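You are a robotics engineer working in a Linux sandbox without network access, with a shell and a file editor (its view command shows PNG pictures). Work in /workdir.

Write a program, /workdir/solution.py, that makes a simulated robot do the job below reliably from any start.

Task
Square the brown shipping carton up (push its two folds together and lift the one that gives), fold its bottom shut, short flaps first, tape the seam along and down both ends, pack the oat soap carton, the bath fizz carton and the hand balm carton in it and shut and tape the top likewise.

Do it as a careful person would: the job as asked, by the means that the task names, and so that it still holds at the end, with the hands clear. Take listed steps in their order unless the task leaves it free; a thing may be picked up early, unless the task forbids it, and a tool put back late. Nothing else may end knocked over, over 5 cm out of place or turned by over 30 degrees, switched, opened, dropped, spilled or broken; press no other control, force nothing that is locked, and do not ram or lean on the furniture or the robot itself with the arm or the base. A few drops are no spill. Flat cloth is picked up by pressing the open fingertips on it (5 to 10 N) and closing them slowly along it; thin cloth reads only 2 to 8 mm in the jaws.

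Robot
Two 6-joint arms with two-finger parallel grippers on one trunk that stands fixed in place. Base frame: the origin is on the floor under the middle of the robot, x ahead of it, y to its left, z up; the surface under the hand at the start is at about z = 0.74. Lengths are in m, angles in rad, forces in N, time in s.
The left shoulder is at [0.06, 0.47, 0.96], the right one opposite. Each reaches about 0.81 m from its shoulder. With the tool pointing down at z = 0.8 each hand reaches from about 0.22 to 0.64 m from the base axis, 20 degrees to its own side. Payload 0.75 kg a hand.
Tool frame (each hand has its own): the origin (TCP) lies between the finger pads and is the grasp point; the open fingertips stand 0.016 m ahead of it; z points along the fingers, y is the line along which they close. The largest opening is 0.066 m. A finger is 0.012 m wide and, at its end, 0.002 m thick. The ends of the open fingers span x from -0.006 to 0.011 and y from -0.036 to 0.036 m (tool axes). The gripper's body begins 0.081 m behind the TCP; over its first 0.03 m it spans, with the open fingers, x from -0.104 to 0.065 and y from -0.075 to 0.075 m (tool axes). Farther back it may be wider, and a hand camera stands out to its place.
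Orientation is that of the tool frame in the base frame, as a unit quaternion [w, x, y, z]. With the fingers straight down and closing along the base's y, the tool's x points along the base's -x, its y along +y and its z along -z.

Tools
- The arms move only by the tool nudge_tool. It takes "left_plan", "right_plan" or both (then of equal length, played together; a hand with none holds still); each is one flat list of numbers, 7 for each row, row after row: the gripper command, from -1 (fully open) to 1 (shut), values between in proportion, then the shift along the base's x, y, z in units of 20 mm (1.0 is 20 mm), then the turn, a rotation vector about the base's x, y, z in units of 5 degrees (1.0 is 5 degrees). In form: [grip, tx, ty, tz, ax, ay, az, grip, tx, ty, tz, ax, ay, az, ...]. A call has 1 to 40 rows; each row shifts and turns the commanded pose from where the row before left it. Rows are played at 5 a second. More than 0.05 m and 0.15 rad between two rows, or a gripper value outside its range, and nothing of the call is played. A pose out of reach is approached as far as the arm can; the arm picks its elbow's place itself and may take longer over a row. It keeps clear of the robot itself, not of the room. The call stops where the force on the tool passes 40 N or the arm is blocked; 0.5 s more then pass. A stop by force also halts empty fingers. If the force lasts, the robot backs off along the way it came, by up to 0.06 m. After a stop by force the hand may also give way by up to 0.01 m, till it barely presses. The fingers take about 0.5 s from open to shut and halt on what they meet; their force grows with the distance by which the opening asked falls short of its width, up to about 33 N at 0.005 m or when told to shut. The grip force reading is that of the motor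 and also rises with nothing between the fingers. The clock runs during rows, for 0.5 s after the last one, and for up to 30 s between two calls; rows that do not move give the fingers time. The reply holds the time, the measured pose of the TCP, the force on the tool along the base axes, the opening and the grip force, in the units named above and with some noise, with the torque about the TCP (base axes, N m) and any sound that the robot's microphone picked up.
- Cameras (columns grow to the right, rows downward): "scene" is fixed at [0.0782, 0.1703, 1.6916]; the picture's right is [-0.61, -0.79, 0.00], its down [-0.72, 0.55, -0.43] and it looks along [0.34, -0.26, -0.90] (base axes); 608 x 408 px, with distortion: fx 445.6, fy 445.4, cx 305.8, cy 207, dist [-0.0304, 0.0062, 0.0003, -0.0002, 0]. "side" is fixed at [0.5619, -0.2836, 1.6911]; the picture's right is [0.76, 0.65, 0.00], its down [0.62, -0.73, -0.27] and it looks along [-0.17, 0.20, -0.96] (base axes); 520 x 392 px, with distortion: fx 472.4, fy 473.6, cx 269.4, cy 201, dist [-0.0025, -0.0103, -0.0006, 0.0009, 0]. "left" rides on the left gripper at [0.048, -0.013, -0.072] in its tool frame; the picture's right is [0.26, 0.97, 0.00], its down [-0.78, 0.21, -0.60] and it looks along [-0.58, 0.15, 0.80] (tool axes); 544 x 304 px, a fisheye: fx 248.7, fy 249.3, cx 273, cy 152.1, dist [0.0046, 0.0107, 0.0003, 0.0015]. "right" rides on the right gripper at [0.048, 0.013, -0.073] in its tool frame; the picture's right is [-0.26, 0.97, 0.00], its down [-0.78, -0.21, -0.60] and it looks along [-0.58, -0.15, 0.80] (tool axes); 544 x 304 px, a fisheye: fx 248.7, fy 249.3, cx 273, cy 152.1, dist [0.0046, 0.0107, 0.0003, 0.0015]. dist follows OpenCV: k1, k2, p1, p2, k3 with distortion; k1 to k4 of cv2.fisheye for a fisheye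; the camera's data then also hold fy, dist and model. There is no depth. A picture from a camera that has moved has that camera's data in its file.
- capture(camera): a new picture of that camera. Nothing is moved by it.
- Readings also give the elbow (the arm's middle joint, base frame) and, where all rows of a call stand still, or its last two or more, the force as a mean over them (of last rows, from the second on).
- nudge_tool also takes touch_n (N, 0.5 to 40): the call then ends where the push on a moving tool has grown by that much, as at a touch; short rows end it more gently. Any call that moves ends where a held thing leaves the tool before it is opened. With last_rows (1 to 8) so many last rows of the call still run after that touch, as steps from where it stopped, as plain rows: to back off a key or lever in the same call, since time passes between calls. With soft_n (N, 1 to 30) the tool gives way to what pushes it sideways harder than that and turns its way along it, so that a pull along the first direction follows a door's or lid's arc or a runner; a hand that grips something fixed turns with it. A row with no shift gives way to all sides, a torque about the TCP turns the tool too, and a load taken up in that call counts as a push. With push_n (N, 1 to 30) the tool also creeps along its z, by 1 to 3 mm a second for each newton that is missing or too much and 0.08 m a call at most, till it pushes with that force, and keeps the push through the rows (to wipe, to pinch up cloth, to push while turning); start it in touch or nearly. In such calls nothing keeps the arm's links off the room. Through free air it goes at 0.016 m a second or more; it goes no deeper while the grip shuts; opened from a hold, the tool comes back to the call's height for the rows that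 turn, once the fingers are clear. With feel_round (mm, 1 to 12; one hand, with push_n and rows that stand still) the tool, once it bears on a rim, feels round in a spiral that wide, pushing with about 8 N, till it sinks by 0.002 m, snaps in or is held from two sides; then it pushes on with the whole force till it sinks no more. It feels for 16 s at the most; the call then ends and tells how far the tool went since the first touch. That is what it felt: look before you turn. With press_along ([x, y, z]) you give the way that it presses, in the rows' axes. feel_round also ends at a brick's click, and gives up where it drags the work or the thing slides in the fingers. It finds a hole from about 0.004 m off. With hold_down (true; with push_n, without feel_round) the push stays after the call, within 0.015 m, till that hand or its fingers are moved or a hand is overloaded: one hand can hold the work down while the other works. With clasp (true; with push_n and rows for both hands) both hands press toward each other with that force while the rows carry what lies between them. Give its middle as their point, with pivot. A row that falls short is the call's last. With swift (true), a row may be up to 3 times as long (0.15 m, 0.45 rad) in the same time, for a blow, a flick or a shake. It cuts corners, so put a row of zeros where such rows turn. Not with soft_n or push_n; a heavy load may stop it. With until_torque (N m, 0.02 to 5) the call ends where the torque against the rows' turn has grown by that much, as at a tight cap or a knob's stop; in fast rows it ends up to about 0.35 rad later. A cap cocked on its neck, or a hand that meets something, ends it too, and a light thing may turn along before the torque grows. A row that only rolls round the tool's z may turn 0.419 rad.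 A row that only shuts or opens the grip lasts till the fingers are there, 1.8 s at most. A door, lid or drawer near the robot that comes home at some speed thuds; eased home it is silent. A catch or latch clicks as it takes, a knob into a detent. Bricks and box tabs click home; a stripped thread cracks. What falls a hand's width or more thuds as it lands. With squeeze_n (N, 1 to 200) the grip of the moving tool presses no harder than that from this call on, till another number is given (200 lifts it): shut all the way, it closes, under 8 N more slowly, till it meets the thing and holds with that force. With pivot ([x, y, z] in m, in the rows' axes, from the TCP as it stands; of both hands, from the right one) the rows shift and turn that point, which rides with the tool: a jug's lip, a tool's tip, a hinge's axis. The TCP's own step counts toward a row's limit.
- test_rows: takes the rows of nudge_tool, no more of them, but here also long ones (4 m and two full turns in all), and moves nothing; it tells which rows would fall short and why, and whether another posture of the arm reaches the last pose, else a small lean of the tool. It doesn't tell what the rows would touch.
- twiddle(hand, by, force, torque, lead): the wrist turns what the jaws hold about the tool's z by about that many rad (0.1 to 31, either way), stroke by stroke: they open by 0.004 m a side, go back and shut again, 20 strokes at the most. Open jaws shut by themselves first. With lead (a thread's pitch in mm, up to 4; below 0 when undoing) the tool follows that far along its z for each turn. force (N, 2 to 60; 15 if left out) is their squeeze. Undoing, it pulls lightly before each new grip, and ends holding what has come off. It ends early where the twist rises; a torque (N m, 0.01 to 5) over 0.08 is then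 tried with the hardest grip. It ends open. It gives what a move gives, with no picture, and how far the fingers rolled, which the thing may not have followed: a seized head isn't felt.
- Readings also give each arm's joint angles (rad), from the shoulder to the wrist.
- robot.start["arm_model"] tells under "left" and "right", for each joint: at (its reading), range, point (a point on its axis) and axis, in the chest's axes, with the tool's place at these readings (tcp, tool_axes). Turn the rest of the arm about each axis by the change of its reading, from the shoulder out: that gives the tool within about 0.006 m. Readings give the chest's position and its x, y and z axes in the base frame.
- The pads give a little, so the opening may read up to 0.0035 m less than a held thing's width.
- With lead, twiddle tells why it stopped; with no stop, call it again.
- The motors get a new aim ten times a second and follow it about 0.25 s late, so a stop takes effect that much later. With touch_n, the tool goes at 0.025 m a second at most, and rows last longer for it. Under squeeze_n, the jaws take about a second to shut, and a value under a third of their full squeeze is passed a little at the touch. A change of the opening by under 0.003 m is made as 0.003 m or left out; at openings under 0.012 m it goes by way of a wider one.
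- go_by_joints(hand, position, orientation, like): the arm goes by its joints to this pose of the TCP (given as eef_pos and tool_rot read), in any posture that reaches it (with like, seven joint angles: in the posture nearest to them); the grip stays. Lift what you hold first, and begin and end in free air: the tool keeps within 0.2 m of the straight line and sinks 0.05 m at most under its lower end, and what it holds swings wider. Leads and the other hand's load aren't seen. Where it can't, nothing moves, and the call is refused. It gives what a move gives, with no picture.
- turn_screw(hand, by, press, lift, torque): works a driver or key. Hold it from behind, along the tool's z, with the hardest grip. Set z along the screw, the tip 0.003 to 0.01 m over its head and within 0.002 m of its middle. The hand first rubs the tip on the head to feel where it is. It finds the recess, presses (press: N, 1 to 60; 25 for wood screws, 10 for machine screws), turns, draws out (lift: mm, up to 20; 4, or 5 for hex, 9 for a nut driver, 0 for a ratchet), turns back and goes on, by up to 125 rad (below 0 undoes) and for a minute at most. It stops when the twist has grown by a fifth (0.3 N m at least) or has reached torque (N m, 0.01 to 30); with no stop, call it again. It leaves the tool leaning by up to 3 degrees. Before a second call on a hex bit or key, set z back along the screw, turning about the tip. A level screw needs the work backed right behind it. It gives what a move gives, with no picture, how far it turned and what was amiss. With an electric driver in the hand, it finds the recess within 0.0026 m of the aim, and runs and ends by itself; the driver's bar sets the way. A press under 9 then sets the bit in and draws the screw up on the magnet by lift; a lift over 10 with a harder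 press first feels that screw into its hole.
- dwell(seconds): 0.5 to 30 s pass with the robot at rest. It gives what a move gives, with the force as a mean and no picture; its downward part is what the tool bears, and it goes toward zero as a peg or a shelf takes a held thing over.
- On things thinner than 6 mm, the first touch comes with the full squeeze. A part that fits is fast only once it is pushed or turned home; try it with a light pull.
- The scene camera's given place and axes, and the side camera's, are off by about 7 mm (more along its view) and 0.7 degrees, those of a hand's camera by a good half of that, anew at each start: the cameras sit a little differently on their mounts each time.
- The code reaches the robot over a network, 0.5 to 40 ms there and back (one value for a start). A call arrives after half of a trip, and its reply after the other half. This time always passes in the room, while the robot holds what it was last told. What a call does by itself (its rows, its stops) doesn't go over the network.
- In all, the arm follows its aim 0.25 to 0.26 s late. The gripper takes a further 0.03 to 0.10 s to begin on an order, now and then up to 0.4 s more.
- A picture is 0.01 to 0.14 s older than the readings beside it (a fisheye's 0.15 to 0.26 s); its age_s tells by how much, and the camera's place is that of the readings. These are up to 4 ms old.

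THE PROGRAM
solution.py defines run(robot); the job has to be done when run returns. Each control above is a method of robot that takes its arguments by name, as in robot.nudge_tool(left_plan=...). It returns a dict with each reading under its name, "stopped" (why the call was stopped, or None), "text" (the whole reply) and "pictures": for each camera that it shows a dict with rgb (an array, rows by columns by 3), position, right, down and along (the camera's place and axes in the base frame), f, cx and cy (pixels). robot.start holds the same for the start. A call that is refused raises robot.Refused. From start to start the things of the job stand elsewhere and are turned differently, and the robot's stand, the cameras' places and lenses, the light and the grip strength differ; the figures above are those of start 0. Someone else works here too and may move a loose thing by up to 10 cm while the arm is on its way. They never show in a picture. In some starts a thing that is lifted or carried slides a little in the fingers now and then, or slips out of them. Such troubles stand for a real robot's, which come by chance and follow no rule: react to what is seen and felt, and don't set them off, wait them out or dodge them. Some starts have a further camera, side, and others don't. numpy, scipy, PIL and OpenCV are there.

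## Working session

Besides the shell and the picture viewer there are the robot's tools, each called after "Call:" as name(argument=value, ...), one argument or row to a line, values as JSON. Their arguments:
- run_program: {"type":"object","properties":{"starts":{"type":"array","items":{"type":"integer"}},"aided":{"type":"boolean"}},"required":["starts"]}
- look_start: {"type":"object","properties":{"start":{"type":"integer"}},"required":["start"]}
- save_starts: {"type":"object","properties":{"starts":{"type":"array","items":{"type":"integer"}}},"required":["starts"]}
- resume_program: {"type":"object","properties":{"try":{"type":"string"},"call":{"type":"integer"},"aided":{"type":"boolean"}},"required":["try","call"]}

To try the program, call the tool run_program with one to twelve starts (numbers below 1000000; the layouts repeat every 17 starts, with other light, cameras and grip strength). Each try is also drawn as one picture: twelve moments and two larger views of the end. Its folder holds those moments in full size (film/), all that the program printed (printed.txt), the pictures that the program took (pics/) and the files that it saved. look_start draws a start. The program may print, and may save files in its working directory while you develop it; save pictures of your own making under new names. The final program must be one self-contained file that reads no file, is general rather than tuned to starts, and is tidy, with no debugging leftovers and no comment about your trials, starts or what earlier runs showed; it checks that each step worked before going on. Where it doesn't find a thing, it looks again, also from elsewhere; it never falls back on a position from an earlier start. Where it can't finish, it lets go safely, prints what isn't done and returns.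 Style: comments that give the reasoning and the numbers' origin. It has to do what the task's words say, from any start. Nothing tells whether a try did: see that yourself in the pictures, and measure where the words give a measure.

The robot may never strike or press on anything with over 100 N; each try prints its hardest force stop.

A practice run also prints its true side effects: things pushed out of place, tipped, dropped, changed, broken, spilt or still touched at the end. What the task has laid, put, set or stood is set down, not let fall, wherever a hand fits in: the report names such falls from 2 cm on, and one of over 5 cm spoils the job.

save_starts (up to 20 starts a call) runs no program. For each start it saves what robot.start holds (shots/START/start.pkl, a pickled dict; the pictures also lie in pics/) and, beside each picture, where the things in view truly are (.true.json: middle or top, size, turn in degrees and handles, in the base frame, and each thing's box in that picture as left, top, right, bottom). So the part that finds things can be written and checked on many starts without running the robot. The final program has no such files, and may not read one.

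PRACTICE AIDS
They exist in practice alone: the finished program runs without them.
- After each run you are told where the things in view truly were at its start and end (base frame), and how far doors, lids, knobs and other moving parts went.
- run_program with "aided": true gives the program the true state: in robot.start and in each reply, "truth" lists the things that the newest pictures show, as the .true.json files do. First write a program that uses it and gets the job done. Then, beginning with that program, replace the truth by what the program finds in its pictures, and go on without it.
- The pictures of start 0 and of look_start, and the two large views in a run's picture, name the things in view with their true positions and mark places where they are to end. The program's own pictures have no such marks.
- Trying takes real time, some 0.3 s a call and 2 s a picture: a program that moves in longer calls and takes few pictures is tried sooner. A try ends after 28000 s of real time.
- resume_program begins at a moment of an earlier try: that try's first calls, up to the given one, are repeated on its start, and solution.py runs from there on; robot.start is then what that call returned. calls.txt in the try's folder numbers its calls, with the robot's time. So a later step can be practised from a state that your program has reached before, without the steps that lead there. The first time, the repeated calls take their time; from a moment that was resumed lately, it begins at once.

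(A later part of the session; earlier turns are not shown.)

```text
truly, at the end (base frame, m): brown shipping carton middle [0.44, -0.074, 0.792], turned -36.0 degrees; oat soap carton middle [0.386, -0.094, 0.763], turned -126.0 degrees; brown shipping carton inside top [0.395, -0.137, 0.748], turned -36.0 degrees; bath fizz carton middle [0.426, -0.137, 0.766], turned -127.0 degrees; hand balm carton middle [0.391, -0.13, 0.799], turned 54.0 degrees; brown shipping carton back top flap middle [0.374, -0.17, 0.843], turned to 90.4 degrees (shut 90.0, open 0.0); brown shipping carton back wall middle [0.352, -0.201, 0.792], turned to 91.1 degrees (shut 90.0, open 0.0); red tape gun middle [0.461, -0.604, 0.769], turned 12.0 degrees; brown shipping carton left top flap middle [0.337, -0.094, 0.838], turned to 91.7 degrees (shut 90.0, open 0.0); brown shipping carton front top flap middle [0.417, -0.105, 0.843], turned to 90.4 degrees (shut 90.0, open 0.0); brown shipping carton back bottom flap middle [0.374, -0.17, 0.742], turned to 90.0 degrees (shut 90.0, open 0.0)
truly, parts that move: brown shipping carton back wall turns from 90 (shut) to 0 (open) degrees: 178 at the start, 45 to 178 on the way, 91.1 at the end; brown shipping carton back top flap turns from 90 (shut) to 0 (open) degrees: 0 at the start, -3.6 to 90.5 on the way, 90.4 at the end; brown shipping carton back bottom flap turns from 90 (shut) to 0 (open) degrees: 0 at the start, 0 to 90.5 on the way, 90 at the end; brown shipping carton front top flap turns from 90 (shut) to 0 (open) degrees: 0 at the start, -0.5 to 90.4 on the way, 90.4 at the end; brown shipping carton left wall turns from 90 (shut) to 0 (open) degrees: 2 at the start, 2 to 135 on the way, 88.9 at the end; brown shipping carton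 front bottom flap turns from 90 (shut) to 0 (open) degrees: 0 at the start, 0 to 90.6 on the way, 90 at the end; brown shipping carton left top flap turns from 90 (shut) to 0 (open) degrees: 0 at the start, -0.7 to 157.4 on the way, 91.7 at the end; brown shipping carton left bottom flap turns from 90 (shut) to 0 (open) degrees: 0 at the start, 0 to 157.3 on the way, 89.7 at the end
[#859 t1224] The carton is packed and taped shut.
calls 859 t 1224 wall 1505

start 110: the program ran to its end; ended at 1192 s after 811 calls; force stops 0; side effects: none; picture: runs/083_start110/film.png
truly, at the start (base frame, m): brown shipping carton middle [0.401, -0.083, 0.742], turned -76.0 degrees; oat soap carton middle [0.41, 0.243, 0.764], turned -52.0 degrees; brown shipping carton inside top [0.358, -0.094, 0.818], turned -76.0 degrees; bath fizz carton middle [0.484, 0.281, 0.768], turned -52.0 degrees; hand balm carton middle [0.545, 0.334, 0.765], turned -52.0 degrees; brown shipping carton left bottom flap middle [0.31, -0.069, 0.748], turned to 0.0 degrees (shut 90.0, open 0.0); brown shipping carton front bottom flap middle [0.315, -0.104, 0.742], turned to 0.0 degrees (shut 90.0, open 0.0); brown shipping carton left wall middle [0.392, -0.049, 0.748], turned to 2.0 degrees (shut 90.0, open 0.0); brown shipping carton back bottom flap middle [0.351, -0.25, 0.751], turned to 0.0 degrees (shut 90.0, open 0.0); green work board middle [0.48, 0.284, 0.744], turned -52.0 degrees; brown shipping carton back wall middle [0.437, -0.228, 0.751], turned to 178.0 degrees (shut 90.0, open 0.0); brown shipping carton right bottom flap middle [0.363, -0.283, 0.744], turned to -0.0 degrees (shut 90.0, open 0.0); brown shipping carton left top flap middle [0.475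, -0.028, 0.748], turned to 0.0 degrees (shut 90.0, open 0.0); brown shipping carton front top flap middle [0.487, -0.062, 0.742], turned to 0.0 degrees (shut 90.0, open 0.0); brown shipping carton right wall middle [0.446, -0.263, 0.744], turned to 2.0 degrees (shut 90.0, open 0.0); brown shipping carton back top flap middle [0.523, -0.207, 0.751], turned to 0.0 degrees (shut 90.0, open 0.0)
truly, at the end (base frame, m): brown shipping carton middle [0.437, -0.091, 0.792], turned -38.0 degrees; oat soap carton middle [0.39, -0.115, 0.762], turned 51.0 degrees; brown shipping carton inside top [0.389, -0.151, 0.748], turned -38.0 degrees; bath fizz carton middle [0.424, -0.157, 0.766], turned 51.0 degrees; hand balm carton middle [0.388, -0.146, 0.799], turned 53.0 degrees; red tape gun middle [0.473, -0.493, 0.769], turned 24.0 degrees; brown shipping carton back top flap middle [0.369, -0.184, 0.843], turned to 90.2 degrees (shut 90.0, open 0.0); brown shipping carton back wall middle [0.346, -0.214, 0.792], turned to 92.1 degrees (shut 90.0, open 0.0); brown shipping carton right top flap middle [0.448, -0.199, 0.839], turned to 90.2 degrees (shut 90.0, open 0.0); green work board middle [0.48, 0.284, 0.744], turned -52.0 degrees; brown shipping carton right wall middle [0.479, -0.222, 0.792], turned to 87.9 degrees (shut 90.0, open 0.0); brown shipping carton left top flap middle [0.334, -0.106, 0.839], turned to 90.4 degrees (shut 90.0, open 0.0); brown shipping carton front top flap middle [0.413, -0.121, 0.843], turned to 90.3 degrees (shut 90.0, open 0.0); brown shipping carton back bottom flap middle [0.369, -0.184, 0.742], turned to 90.0 degrees (shut 90.0, open 0.0); brown shipping carton left wall middle [0.303, -0.083, 0.792], turned to 87.9 degrees (shut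 90.0, open 0.0)
truly, parts that move: brown shipping carton left bottom flap turns from 90 (shut) to 0 (open) degrees: 0 at the start, 0 to 160.4 on the way, 89.7 at the end; brown shipping carton front bottom flap turns from 90 (shut) to 0 (open) degrees: 0 at the start, 0 to 90.5 on the way, 90 at the end; brown shipping carton left wall turns from 90 (shut) to 0 (open) degrees: 2 at the start, 2 to 135 on the way, 87.9 at the end; brown shipping carton back bottom flap turns from 90 (shut) to 0 (open) degrees: 0 at the start, 0 to 90.4 on the way, 90 at the end; brown shipping carton back wall turns from 90 (shut) to 0 (open) degrees: 178 at the start, 45 to 178 on the way, 92.1 at the end; brown shipping carton right bottom flap turns from 90 (shut) to 0 (open) degrees: -0 at the start, -0 to 159.6 on the way, 89.7 at the end; brown shipping carton left top flap turns from 90 (shut) to 0 (open) degrees: 0 at the start, -0.8 to 157.6 on the way, 90.4 at the end; brown shipping carton front top flap turns from 90 (shut) to 0 (open) degrees: 0 at the start, 0 to 90.3 on the way, 90.3 at the end
[#811 t1192] The carton is packed and taped shut.
calls 811 t 1192 wall 1470

start 111: the program ran to its end; ended at 2302 s after 1560 calls; force stops 0; side effects: ct gun is still touched; picture: runs/083_start111/film.png
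truly, at the start (base frame, m): brown shipping carton middle [0.43, -0.189, 0.742], turned -95.0 degrees; oat soap carton middle [0.419, 0.216, 0.764], turned 149.0 degrees; brown shipping carton inside top [0.386, -0.185, 0.818], turned -95.0 degrees; bath fizz carton middle [0.364, 0.153, 0.768], turned 149.0 degrees; hand balm carton middle [0.327, 0.082, 0.765], turned 149.0 degrees; brown shipping carton left bottom flap middle [0.349, -0.146, 0.748], turned to 0.0 degrees (shut 90.0, open 0.0); brown shipping carton front bottom flap middle [0.342, -0.181, 0.742], turned to 0.0 degrees (shut 90.0, open 0.0); green work board middle [0.369, 0.152, 0.744], turned 149.0 degrees; brown shipping carton left wall middle [0.433, -0.154, 0.748], turned to 2.0 degrees (shut 90.0, open 0.0); brown shipping carton back bottom flap middle [0.327, -0.33, 0.751], turned to 0.0 degrees (shut 90.0, open 0.0); brown shipping carton left top flap middle [0.518, -0.162, 0.748], turned to 0.0 degrees (shut 90.0, open 0.0); brown shipping carton back wall middle [0.416, -0.339, 0.751], turned to 178.0 degrees (shut 90.0, open 0.0); brown shipping carton front top flap middle [0.518, -0.198, 0.742], turned to 0.0 degrees (shut 90.0, open 0.0); brown shipping carton back top flap middle [0.504, -0.347, 0.751], turned to 0.0 degrees (shut 90.0, open 0.0); carton leaflet middle [0.692, -0.198, 0.873], turned -106.0 degrees
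truly, at the end (base frame, m): brown shipping carton middle [0.421, -0.085, 0.792], turned -34.0 degrees; oat soap carton middle [0.374, -0.109, 0.762], turned -125.0 degrees; brown shipping carton inside top [0.378, -0.149, 0.748], turned -34.0 degrees; bath fizz carton middle [0.412, -0.15, 0.766], turned -123.0 degrees; hand balm carton middle [0.373, -0.145, 0.799], turned -123.0 degrees; brown shipping carton front top flap middle [0.4, -0.117, 0.842], turned to 91.0 degrees (shut 90.0, open 0.0); red tape gun middle [0.236, -0.063, 1.039], turned -35.0 degrees; brown shipping carton back top flap middle [0.357, -0.182, 0.842], turned to 90.9 degrees (shut 90.0, open 0.0); brown shipping carton right top flap middle [0.44, -0.191, 0.832], turned to 100.4 degrees (shut 90.0, open 0.0); brown shipping carton left top flap middle [0.316, -0.108, 0.832], turned to 101.1 degrees (shut 90.0, open 0.0); brown shipping carton front bottom flap middle [0.4, -0.117, 0.742], turned to 90.0 degrees (shut 90.0, open 0.0); brown shipping carton right wall middle [0.471, -0.212, 0.792], turned to 89.7 degrees (shut 90.0, open 0.0); brown shipping carton left wall middle [0.285, -0.087, 0.792], turned to 89.7 degrees (shut 90.0, open 0.0); brown shipping carton back wall middle [0.336, -0.213, 0.792], turned to 90.3 degrees (shut 90.0, open 0.0); brown shipping carton left bottom flap middle [0.317, -0.108, 0.745], turned to 89.7 degrees (shut 90.0, open 0.0); brown shipping carton back bottom flap middle [0.357, -0.182, 0.742], turned to 90.0 degrees (shut 90.0, open 0.0)
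truly, parts that move: brown shipping carton left bottom flap turns from 90 (shut) to 0 (open) degrees: 0 at the start, 0 to 160.7 on the way, 89.7 at the end; brown shipping carton front bottom flap turns from 90 (shut) to 0 (open) degrees: 0 at the start, 0 to 91.1 on the way, 90 at the end; brown shipping carton left wall turns from 90 (shut) to 0 (open) degrees: 2 at the start, 2 to 135 on the way, 89.7 at the end; brown shipping carton back bottom flap turns from 90 (shut) to 0 (open) degrees: 0 at the start, 0 to 90.9 on the way, 90 at the end; brown shipping carton left top flap turns from 90 (shut) to 0 (open) degrees: 0 at the start, -0.4 to 166.7 on the way, 101.1 at the end; brown shipping carton back wall turns from 90 (shut) to 0 (open) degrees: 178 at the start, 45 to 178 on the way, 90.3 at the end; brown shipping carton front top flap turns from 90 (shut) to 0 (open) degrees: 0 at the start, 0 to 91.1 on the way, 91 at the end; brown shipping carton back top flap turns from 90 (shut) to 0 (open) degrees: 0 at the start, -2.7 to 91.2 on the way, 90.9 at the end
[#784 t1109] Trouble while closing its top: the short flaps do not stay down
[#913 t1318] Trouble while closing its top: the tape was not heard to be cut
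[#923 t1333] Trouble while closing its top: the tape gun slipped out of the right hand
[#965 t1380] The tape does not cover the seam and both ends.
[#1080 t1570] Trouble while closing its top: the tape was not heard to be cut
[#1135 t1637] The tape does not cover the seam and both ends.
[#1240 t1820] Trouble while closing its top: the tape was not heard to be cut
[#1295 t1886] The tape does not cover the seam and both ends.
[#1452 t2120] The tape does not cover the seam and both ends.
[#1558 t2302] Trouble while closing its top: the tape was not heard to be cut
stopped at 1559
calls 1559 t 2302 wall 2952

start 112: the program ran to its end; ended at 503 s after 372 calls; force stops 0; side effects: none; picture: runs/083_start112/film.png
truly, at the start (base frame, m): oat soap carton middle [0.345, 0.274, 0.764], turned -126.0 degrees; brown shipping carton inside top [0.396, -0.111, 0.819], turned -95.0 degrees; bath fizz carton middle [0.402, 0.214, 0.768], turned -126.0 degrees; hand balm carton middle [0.47, 0.171, 0.765], turned -126.0 degrees; brown shipping carton front bottom flap middle [0.352, -0.108, 0.742], turned to -0.0 degrees (shut 90.0, open 0.0); brown shipping carton back bottom flap middle [0.339, -0.257, 0.751], turned to 0.0 degrees (shut 90.0, open 0.0); brown shipping carton left bottom flap middle [0.359, -0.073, 0.748], turned to 0.0 degrees (shut 90.0, open 0.0); green work board middle [0.403, 0.219, 0.744], turned -126.0 degrees; brown shipping carton left wall middle [0.444, -0.08, 0.748], turned to 2.0 degrees (shut 90.0, open 0.0); brown shipping carton back wall middle [0.428, -0.265, 0.751], turned to 178.0 degrees (shut 90.0, open 0.0); brown shipping carton left top flap middle [0.528, -0.087, 0.748], turned to 0.0 degrees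 (shut 90.0, open 0.0); brown shipping carton front top flap middle [0.529, -0.123, 0.742], turned to -0.0 degrees (shut 90.0, open 0.0); brown shipping carton back top flap middle [0.516, -0.272, 0.751], turned to 0.0 degrees (shut 90.0, open 0.0)
truly, at the end (base frame, m): brown shipping carton middle [0.311, -0.225, 0.866], turned -30.0 degrees; oat soap carton middle [0.345, 0.274, 0.764], turned -126.0 degrees; brown shipping carton inside top [0.349, -0.159, 0.911], turned -30.0 degrees; bath fizz carton middle [0.402, 0.214, 0.768], turned -126.0 degrees; hand balm carton middle [0.47, 0.171, 0.765], turned -126.0 degrees; brown shipping carton left bottom flap middle [0.288, -0.125, 0.913], turned to 90.9 degrees (shut 90.0, open 0.0); brown shipping carton right bottom flap middle [0.417, -0.197, 0.914], turned to 88.8 degrees (shut 90.0, open 0.0); brown shipping carton front bottom flap middle [0.326, -0.199, 0.94], turned to 52.7 degrees (shut 90.0, open 0.0); brown shipping carton back bottom flap middle [0.378, -0.122, 0.94], turned to 52.8 degrees (shut 90.0, open 0.0); brown shipping carton right wall middle [0.449, -0.217, 0.866], turned to 87.4 degrees (shut 90.0, open 0.0); brown shipping carton left wall middle [0.256, -0.104, 0.866], turned to 87.4 degrees (shut 90.0, open 0.0); brown shipping carton back wall middle [0.394, -0.096, 0.866], turned to 92.6 degrees (shut 90.0, open 0.0); brown shipping carton right top flap middle [0.449, -0.217, 0.782], turned to -0.0 degrees (shut 90.0, open 0.0); brown shipping carton front top flap middle [0.311, -0.225, 0.778], turned to 1.4 degrees (shut 90.0, open 0.0); brown shipping carton left top flap middle [0.256, -0.104, 0.782], turned to 0.0 degrees (shut 90.0, open 0.0); brown shipping carton back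 top flap middle [0.393, -0.096, 0.778], turned to 0.4 degrees (shut 90.0, open 0.0)
truly, parts that move: brown shipping carton front bottom flap turns from 90 (shut) to 0 (open) degrees: -0 at the start, -0 to 90.4 on the way, 52.7 at the end; brown shipping carton back bottom flap turns from 90 (shut) to 0 (open) degrees: 0 at the start, 0 to 90.4 on the way, 52.8 at the end; brown shipping carton left bottom flap turns from 90 (shut) to 0 (open) degrees: 0 at the start, 0 to 159.8 on the way, 90.9 at the end; brown shipping carton left wall turns from 90 (shut) to 0 (open) degrees: 2 at the start, 2 to 135 on the way, 87.4 at the end; brown shipping carton back wall turns from 90 (shut) to 0 (open) degrees: 178 at the start, 45 to 178 on the way, 92.6 at the end; brown shipping carton left top flap turns from 90 (shut) to 0 (open) degrees: 0 at the start, 0 to 0 on the way, 0 at the end; brown shipping carton front top flap turns from 90 (shut) to 0 (open) degrees: -0 at the start, -0.5 to 6 on the way, 1.4 at the end; brown shipping carton back top flap turns from 90 (shut) to 0 (open) degrees: 0 at the start, -3.2 to 3.1 on the way, 0.4 at the end
[#228 t320] Trouble while closing its bottom: something holds the left hand back
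[#250 t344] Trouble while closing its bottom: cannot find the carton
[#270 t368] Trouble while closing its bottom: cannot find the carton
[#290 t393] Trouble while closing its bottom: cannot find the carton
[#350 t475] Trouble while closing its bottom: cannot find the carton
[#371 t498] Trouble while closing its bottom: cannot find the carton
stopped at 372
calls 372 t 498 wall 589

start 115: the program ran to its end; ended at 1585 s after 1105 calls; force stops 0; side effects: none; picture: runs/083_start115/film.png
truly, at the start (base frame, m): brown shipping carton middle [0.47, -0.106, 0.742], turned -104.0 degrees; oat soap carton middle [0.352, 0.143, 0.764], turned -63.0 degrees; brown shipping carton inside top [0.427, -0.095, 0.818], turned -104.0 degrees; bath fizz carton middle [0.432, 0.166, 0.768], turned -63.0 degrees; hand balm carton middle [0.501, 0.207, 0.765], turned -63.0 degrees; brown shipping carton back bottom flap middle [0.347, -0.229, 0.751], turned to 0.0 degrees (shut 90.0, open 0.0); brown shipping carton front bottom flap middle [0.384, -0.084, 0.742], turned to 0.0 degrees (shut 90.0, open 0.0); brown shipping carton back wall middle [0.433, -0.251, 0.751], turned to 178.0 degrees (shut 90.0, open 0.0); brown shipping carton left bottom flap middle [0.397, -0.051, 0.748], turned to 0.0 degrees (shut 90.0, open 0.0); green work board middle [0.427, 0.17, 0.744], turned -63.0 degrees; brown shipping carton left wall middle [0.479, -0.072, 0.748], turned to 2.0 degrees (shut 90.0, open 0.0); brown shipping carton back top flap middle [0.519, -0.273, 0.751], turned to 0.0 degrees (shut 90.0, open 0.0); brown shipping carton front top flap middle [0.556, -0.128, 0.742], turned to 0.0 degrees (shut 90.0, open 0.0); brown shipping carton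 left top flap middle [0.561, -0.093, 0.748], turned to 0.0 degrees (shut 90.0, open 0.0)
truly, at the end (base frame, m): brown shipping carton middle [0.443, -0.072, 0.792], turned -38.0 degrees; oat soap carton middle [0.392, -0.097, 0.762], turned 53.0 degrees; brown shipping carton inside top [0.396, -0.133, 0.748], turned -38.0 degrees; bath fizz carton middle [0.429, -0.141, 0.767], turned -127.0 degrees; hand balm carton middle [0.395, -0.128, 0.798], turned 53.0 degrees; red tape gun middle [0.458, -0.517, 0.769], turned 1.0 degrees; brown shipping carton back top flap middle [0.373, -0.164, 0.843], turned to 90.5 degrees (shut 90.0, open 0.0); brown shipping carton back wall middle [0.349, -0.194, 0.792], turned to 90.6 degrees (shut 90.0, open 0.0); brown shipping carton front top flap middle [0.419, -0.102, 0.843], turned to 90.6 degrees (shut 90.0, open 0.0); brown shipping carton left top flap middle [0.338, -0.087, 0.835], turned to 95.6 degrees (shut 90.0, open 0.0); brown shipping carton back bottom flap middle [0.373, -0.164, 0.742], turned to 90.0 degrees (shut 90.0, open 0.0); green work board middle [0.427, 0.17, 0.744], turned -63.0 degrees
truly, parts that move: brown shipping carton back bottom flap turns from 90 (shut) to 0 (open) degrees: 0 at the start, 0 to 90.8 on the way, 90 at the end; brown shipping carton front bottom flap turns from 90 (shut) to 0 (open) degrees: 0 at the start, 0 to 90.9 on the way, 90 at the end; brown shipping carton back wall turns from 90 (shut) to 0 (open) degrees: 178 at the start, 45 to 178 on the way, 90.6 at the end; brown shipping carton left bottom flap turns from 90 (shut) to 0 (open) degrees: 0 at the start, 0 to 157.9 on the way, 89.7 at the end; brown shipping carton left wall turns from 90 (shut) to 0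 (open) degrees: 2 at the start, 2 to 135 on the way, 89.4 at the end; brown shipping carton back top flap turns from 90 (shut) to 0 (open) degrees: 0 at the start, -7.3 to 90.7 on the way, 90.5 at the end; brown shipping carton front top flap turns from 90 (shut) to 0 (open) degrees: 0 at the start, -4.3 to 90.7 on the way, 90.6 at the end; brown shipping carton left top flap turns from 90 (shut) to 0 (open) degrees: 0 at the start, -0.6 to 159.3 on the way, 95.6 at the end
[#364 t535] Trouble while closing its bottom: the tape gun slipped out of the right hand
[#426 t600] The tape does not cover the seam and both ends.
[#840 t1195] Trouble while packing the hand balm carton: the hand balm carton slipped out of the left hand
[#1103 t1585] The carton is packed and taped shut.
calls 1103 t 1585 wall 1912

start 116: the program ran to its end; ended at 1296 s after 861 calls; force stops 0; side effects: none; picture: runs/083_start116/film.png
truly, at the start (base frame, m): brown shipping carton middle [0.431, -0.242, 0.742], turned -113.0 degrees; oat soap carton middle [0.467, 0.181, 0.764], turned 133.0 degrees; brown shipping carton inside top [0.39, -0.225, 0.818], turned -113.0 degrees; bath fizz carton middle [0.397, 0.136, 0.768], turned 133.0 degrees; hand balm carton middle [0.342, 0.077, 0.765], turned 133.0 degrees; green work board middle [0.402, 0.133, 0.744], turned 133.0 degrees; brown shipping carton back top flap middle [0.455, -0.414, 0.751], turned to 0.0 degrees (shut 90.0, open 0.0); brown shipping carton back wall middle [0.373, -0.38, 0.751], turned to 178.0 degrees (shut 90.0, open 0.0); brown shipping carton front top flap middle [0.513, -0.276, 0.742], turned to 0.0 degrees (shut 90.0, open 0.0); brown shipping carton back bottom flap middle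 [0.291, -0.346, 0.751], turned to 0.0 degrees (shut 90.0, open 0.0); brown shipping carton left top flap middle [0.523, -0.242, 0.748], turned to 0.0 degrees (shut 90.0, open 0.0); brown shipping carton right bottom flap middle [0.282, -0.38, 0.744], turned to -0.0 degrees (shut 90.0, open 0.0); brown shipping carton left wall middle [0.445, -0.209, 0.748], turned to 2.0 degrees (shut 90.0, open 0.0); red tape gun middle [0.474, -0.603, 0.769], turned 26.0 degrees; brown shipping carton left bottom flap middle [0.367, -0.177, 0.748], turned to 0.0 degrees (shut 90.0, open 0.0); brown shipping carton front bottom flap middle [0.349, -0.207, 0.742], turned to 0.0 degrees (shut 90.0, open 0.0)
truly, at the end (base frame, m): brown shipping carton middle [0.434, -0.079, 0.792], turned -37.0 degrees; oat soap carton middle [0.382, -0.101, 0.762], turned -124.0 degrees; brown shipping carton inside top [0.388, -0.14, 0.748], turned -37.0 degrees; bath fizz carton middle [0.421, -0.142, 0.766], turned -127.0 degrees; hand balm carton middle [0.387, -0.133, 0.799], turned -126.0 degrees; brown shipping carton back top flap middle [0.37, -0.175, 0.843], turned to 90.2 degrees (shut 90.0, open 0.0); brown shipping carton back wall middle [0.347, -0.206, 0.792], turned to 92.6 degrees (shut 90.0, open 0.0); red tape gun middle [0.489, -0.598, 0.769], turned 25.0 degrees; brown shipping carton left top flap middle [0.333, -0.097, 0.839], turned to 90.3 degrees (shut 90.0, open 0.0); brown shipping carton front top flap middle [0.411, -0.109, 0.843], turned to 90.3 degrees (shut 90.0, open 0.0); brown shipping carton back bottom flap middle [0.37, -0.175, 0.742], turned to 90.0 degrees (shut 90.0, open 0.0)
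truly, parts that move: brown shipping carton back top flap turns from 90 (shut) to 0 (open) degrees: 0 at the start, -1.7 to 90.4 on the way, 90.2 at the end; brown shipping carton back wall turns from 90 (shut) to 0 (open) degrees: 178 at the start, 45 to 178 on the way, 92.6 at the end; brown shipping carton front top flap turns from 90 (shut) to 0 (open) degrees: 0 at the start, -0.2 to 90.3 on the way, 90.3 at the end; brown shipping carton back bottom flap turns from 90 (shut) to 0 (open) degrees: 0 at the start, 0 to 90.4 on the way, 90 at the end; brown shipping carton left top flap turns from 90 (shut) to 0 (open) degrees: 0 at the start, -0.9 to 156.9 on the way, 90.3 at the end; brown shipping carton right bottom flap turns from 90 (shut) to 0 (open) degrees: -0 at the start, -0 to 166.4 on the way, 89.7 at the end; brown shipping carton left wall turns from 90 (shut) to 0 (open) degrees: 2 at the start, 2 to 135 on the way, 87.4 at the end; brown shipping carton left bottom flap turns from 90 (shut) to 0 (open) degrees: 0 at the start, 0 to 158.8 on the way, 89.7 at the end
[#861 t1296] The carton is packed and taped shut.
calls 861 t 1296 wall 1604

start 117: the program ran to its end; ended at 2348 s after 1473 calls; force stops 0; side effects: none; picture: runs/083_start117/film.png
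truly, at the start (base frame, m): brown shipping carton middle [0.343, -0.115, 0.742], turned -117.0 degrees; oat soap carton middle [0.345, 0.173, 0.764], turned -71.0 degrees; brown shipping carton inside top [0.303, -0.095, 0.818], turned -117.0 degrees; bath fizz carton middle [0.427, 0.185, 0.768], turned -71.0 degrees; hand balm carton middle [0.501, 0.215, 0.765], turned -71.0 degrees; green work board middle [0.424, 0.189, 0.744], turned -71.0 degrees; brown shipping carton left wall middle [0.359, -0.083, 0.748], turned to 2.0 degrees (shut 90.0, open 0.0); brown shipping carton left bottom flap middle [0.283, -0.045, 0.748], turned to 0.0 degrees (shut 90.0, open 0.0); brown shipping carton left top flap middle [0.435, -0.121, 0.748], turned to 0.0 degrees (shut 90.0, open 0.0); brown shipping carton front bottom flap middle [0.264, -0.075, 0.742], turned to 0.0 degrees (shut 90.0, open 0.0); brown shipping carton front top flap middle [0.422, -0.155, 0.742], turned to 0.0 degrees (shut 90.0, open 0.0); brown shipping carton back wall middle [0.276, -0.248, 0.751], turned to 178.0 degrees (shut 90.0, open 0.0); brown shipping carton back bottom flap middle [0.196, -0.208, 0.751], turned to 0.0 degrees (shut 90.0, open 0.0); brown shipping carton back top flap middle [0.355, -0.288, 0.751], turned to 0.0 degrees (shut 90.0, open 0.0); brown shipping carton right wall middle [0.26, -0.28, 0.744], turned to 2.0 degrees (shut 90.0, open 0.0); brown shipping carton right bottom flap middle [0.184, -0.242, 0.744], turned to -0.0 degrees (shut 90.0, open 0.0)
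truly, at the end (base frame, m): brown shipping carton middle [0.421, -0.097, 0.792], turned -43.0 degrees; oat soap carton middle [0.367, -0.114, 0.762], turned 49.0 degrees; brown shipping carton inside top [0.369, -0.154, 0.748], turned -43.0 degrees; bath fizz carton middle [0.402, -0.159, 0.766], turned -131.0 degrees; hand balm carton middle [0.368, -0.147, 0.799], turned 49.0 degrees; brown shipping carton left top flap middle [0.317, -0.104, 0.838], turned to 92.3 degrees (shut 90.0, open 0.0); brown shipping carton right top flap middle [0.424, -0.206, 0.839], turned to 91.1 degrees (shut 90.0, open 0.0); brown shipping carton left wall middle [0.288, -0.08, 0.793], turned to 88.0 degrees (shut 90.0, open 0.0); brown shipping carton back top flap middle [0.321, -0.213, 0.881], turned to 1.3 degrees (shut 90.0, open 0.0); brown shipping carton right wall middle [0.453, -0.231, 0.793], turned to 88.0 degrees (shut 90.0, open 0.0); carton leaflet middle [0.61, -0.245, 0.873], turned -89.0 degrees; brown shipping carton front top flap middle [0.421, -0.097, 0.881], turned to 0.3 degrees (shut 90.0, open 0.0); brown shipping carton left bottom flap middle [0.317, -0.105, 0.746], turned to 89.7 degrees (shut 90.0, open 0.0); brown shipping carton back wall middle [0.321, -0.214, 0.793], turned to 92.0 degrees (shut 90.0, open 0.0); brown shipping carton front bottom flap middle [0.395, -0.125, 0.742], turned to 89.9 degrees (shut 90.0, open 0.0); brown shipping carton back bottom flap middle [0.346, -0.185, 0.742], turned to 89.9 degrees (shut 90.0, open 0.0)
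truly, parts that move: brown shipping carton left wall turns from 90 (shut) to 0 (open) degrees: 2 at the start, 2 to 135 on the way, 88 at the end; brown shipping carton left bottom flap turns from 90 (shut) to 0 (open) degrees: 0 at the start, 0 to 159.7 on the way, 89.7 at the end; brown shipping carton left top flap turns from 90 (shut) to 0 (open) degrees: 0 at the start, -0.4 to 157.6 on the way, 92.3 at the end; brown shipping carton front bottom flap turns from 90 (shut) to 0 (open) degrees: 0 at the start, 0 to 90.4 on the way, 89.9 at the end; brown shipping carton front top flap turns from 90 (shut) to 0 (open) degrees: 0 at the start, -0.3 to 5.3 on the way, 0.3 at the end; brown shipping carton back wall turns from 90 (shut) to 0 (open) degrees: 178 at the start, 45 to 178 on the way, 92 at the end; brown shipping carton back bottom flap turns from 90 (shut) to 0 (open) degrees: 0 at the start, 0 to 90.4 on the way, 89.9 at the end; brown shipping carton back top flap turns from 90 (shut) to 0 (open) degrees: 0 at the start, -2.9 to 2.8 on the way, 1.3 at the end
[#360 t525] Trouble while closing its bottom: the tape gun slipped out of the right hand
[#402 t571] The tape does not cover the seam and both ends.
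[#741 t1070] Trouble while packing the bath fizz carton: the bath fizz carton was not where it had been seen
[#1030 t1528] Trouble while closing its top: the hands have no room there
[#1196 t1828] Trouble while closing its top: the hands have no room there
[#1335 t2088] Trouble while closing its top: the hands have no room there
[#1471 t2348] Trouble while closing its top: the hands have no room there
stopped at 1472
calls 1472 t 2348 wall 2585
```

```bash
cd /workdir && wc -l src/*.py && cat sf
```

```text
   141 src/10_geometry.py
   462 src/20_arm.py
   170 src/30_camera.py
   179 src/40_vision.py
   218 src/50_things.py
   224 src/55_cell.py
   123 src/60_moving.py
   147 src/62_squaring.py
   112 src/64_flaps.py
   213 src/66_taping.py
   207 src/68_packing.py
   100 src/80_job.py
  2296 total
#!/bin/bash
# sf run_startN lo hi: compact log without travel and looks
awk -v lo=$2 -v hi=$3 '/^#/{n=substr($1,2)+0} n>=lo&&n<=hi' /workdir/runs/$1/log.txt | grep -v " go \|nu init\|ca init\|nu look\|nu stand_by\|nu follow\|^MARK" | sed "s/the commanded pose.*//; s/ red .*//; s/ flaps \[0 0 0 0\].*//; s/\[-0 /[0 /g; s/ -0\([] ]\)/ 0\1/g; s/0\.\([0-9][0-9][0-9]\)/\1/g; ${G:-s/ \(bath\|cart\|hand\|oat \)\[.*//}" | cut -c1-${W:-150}
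```

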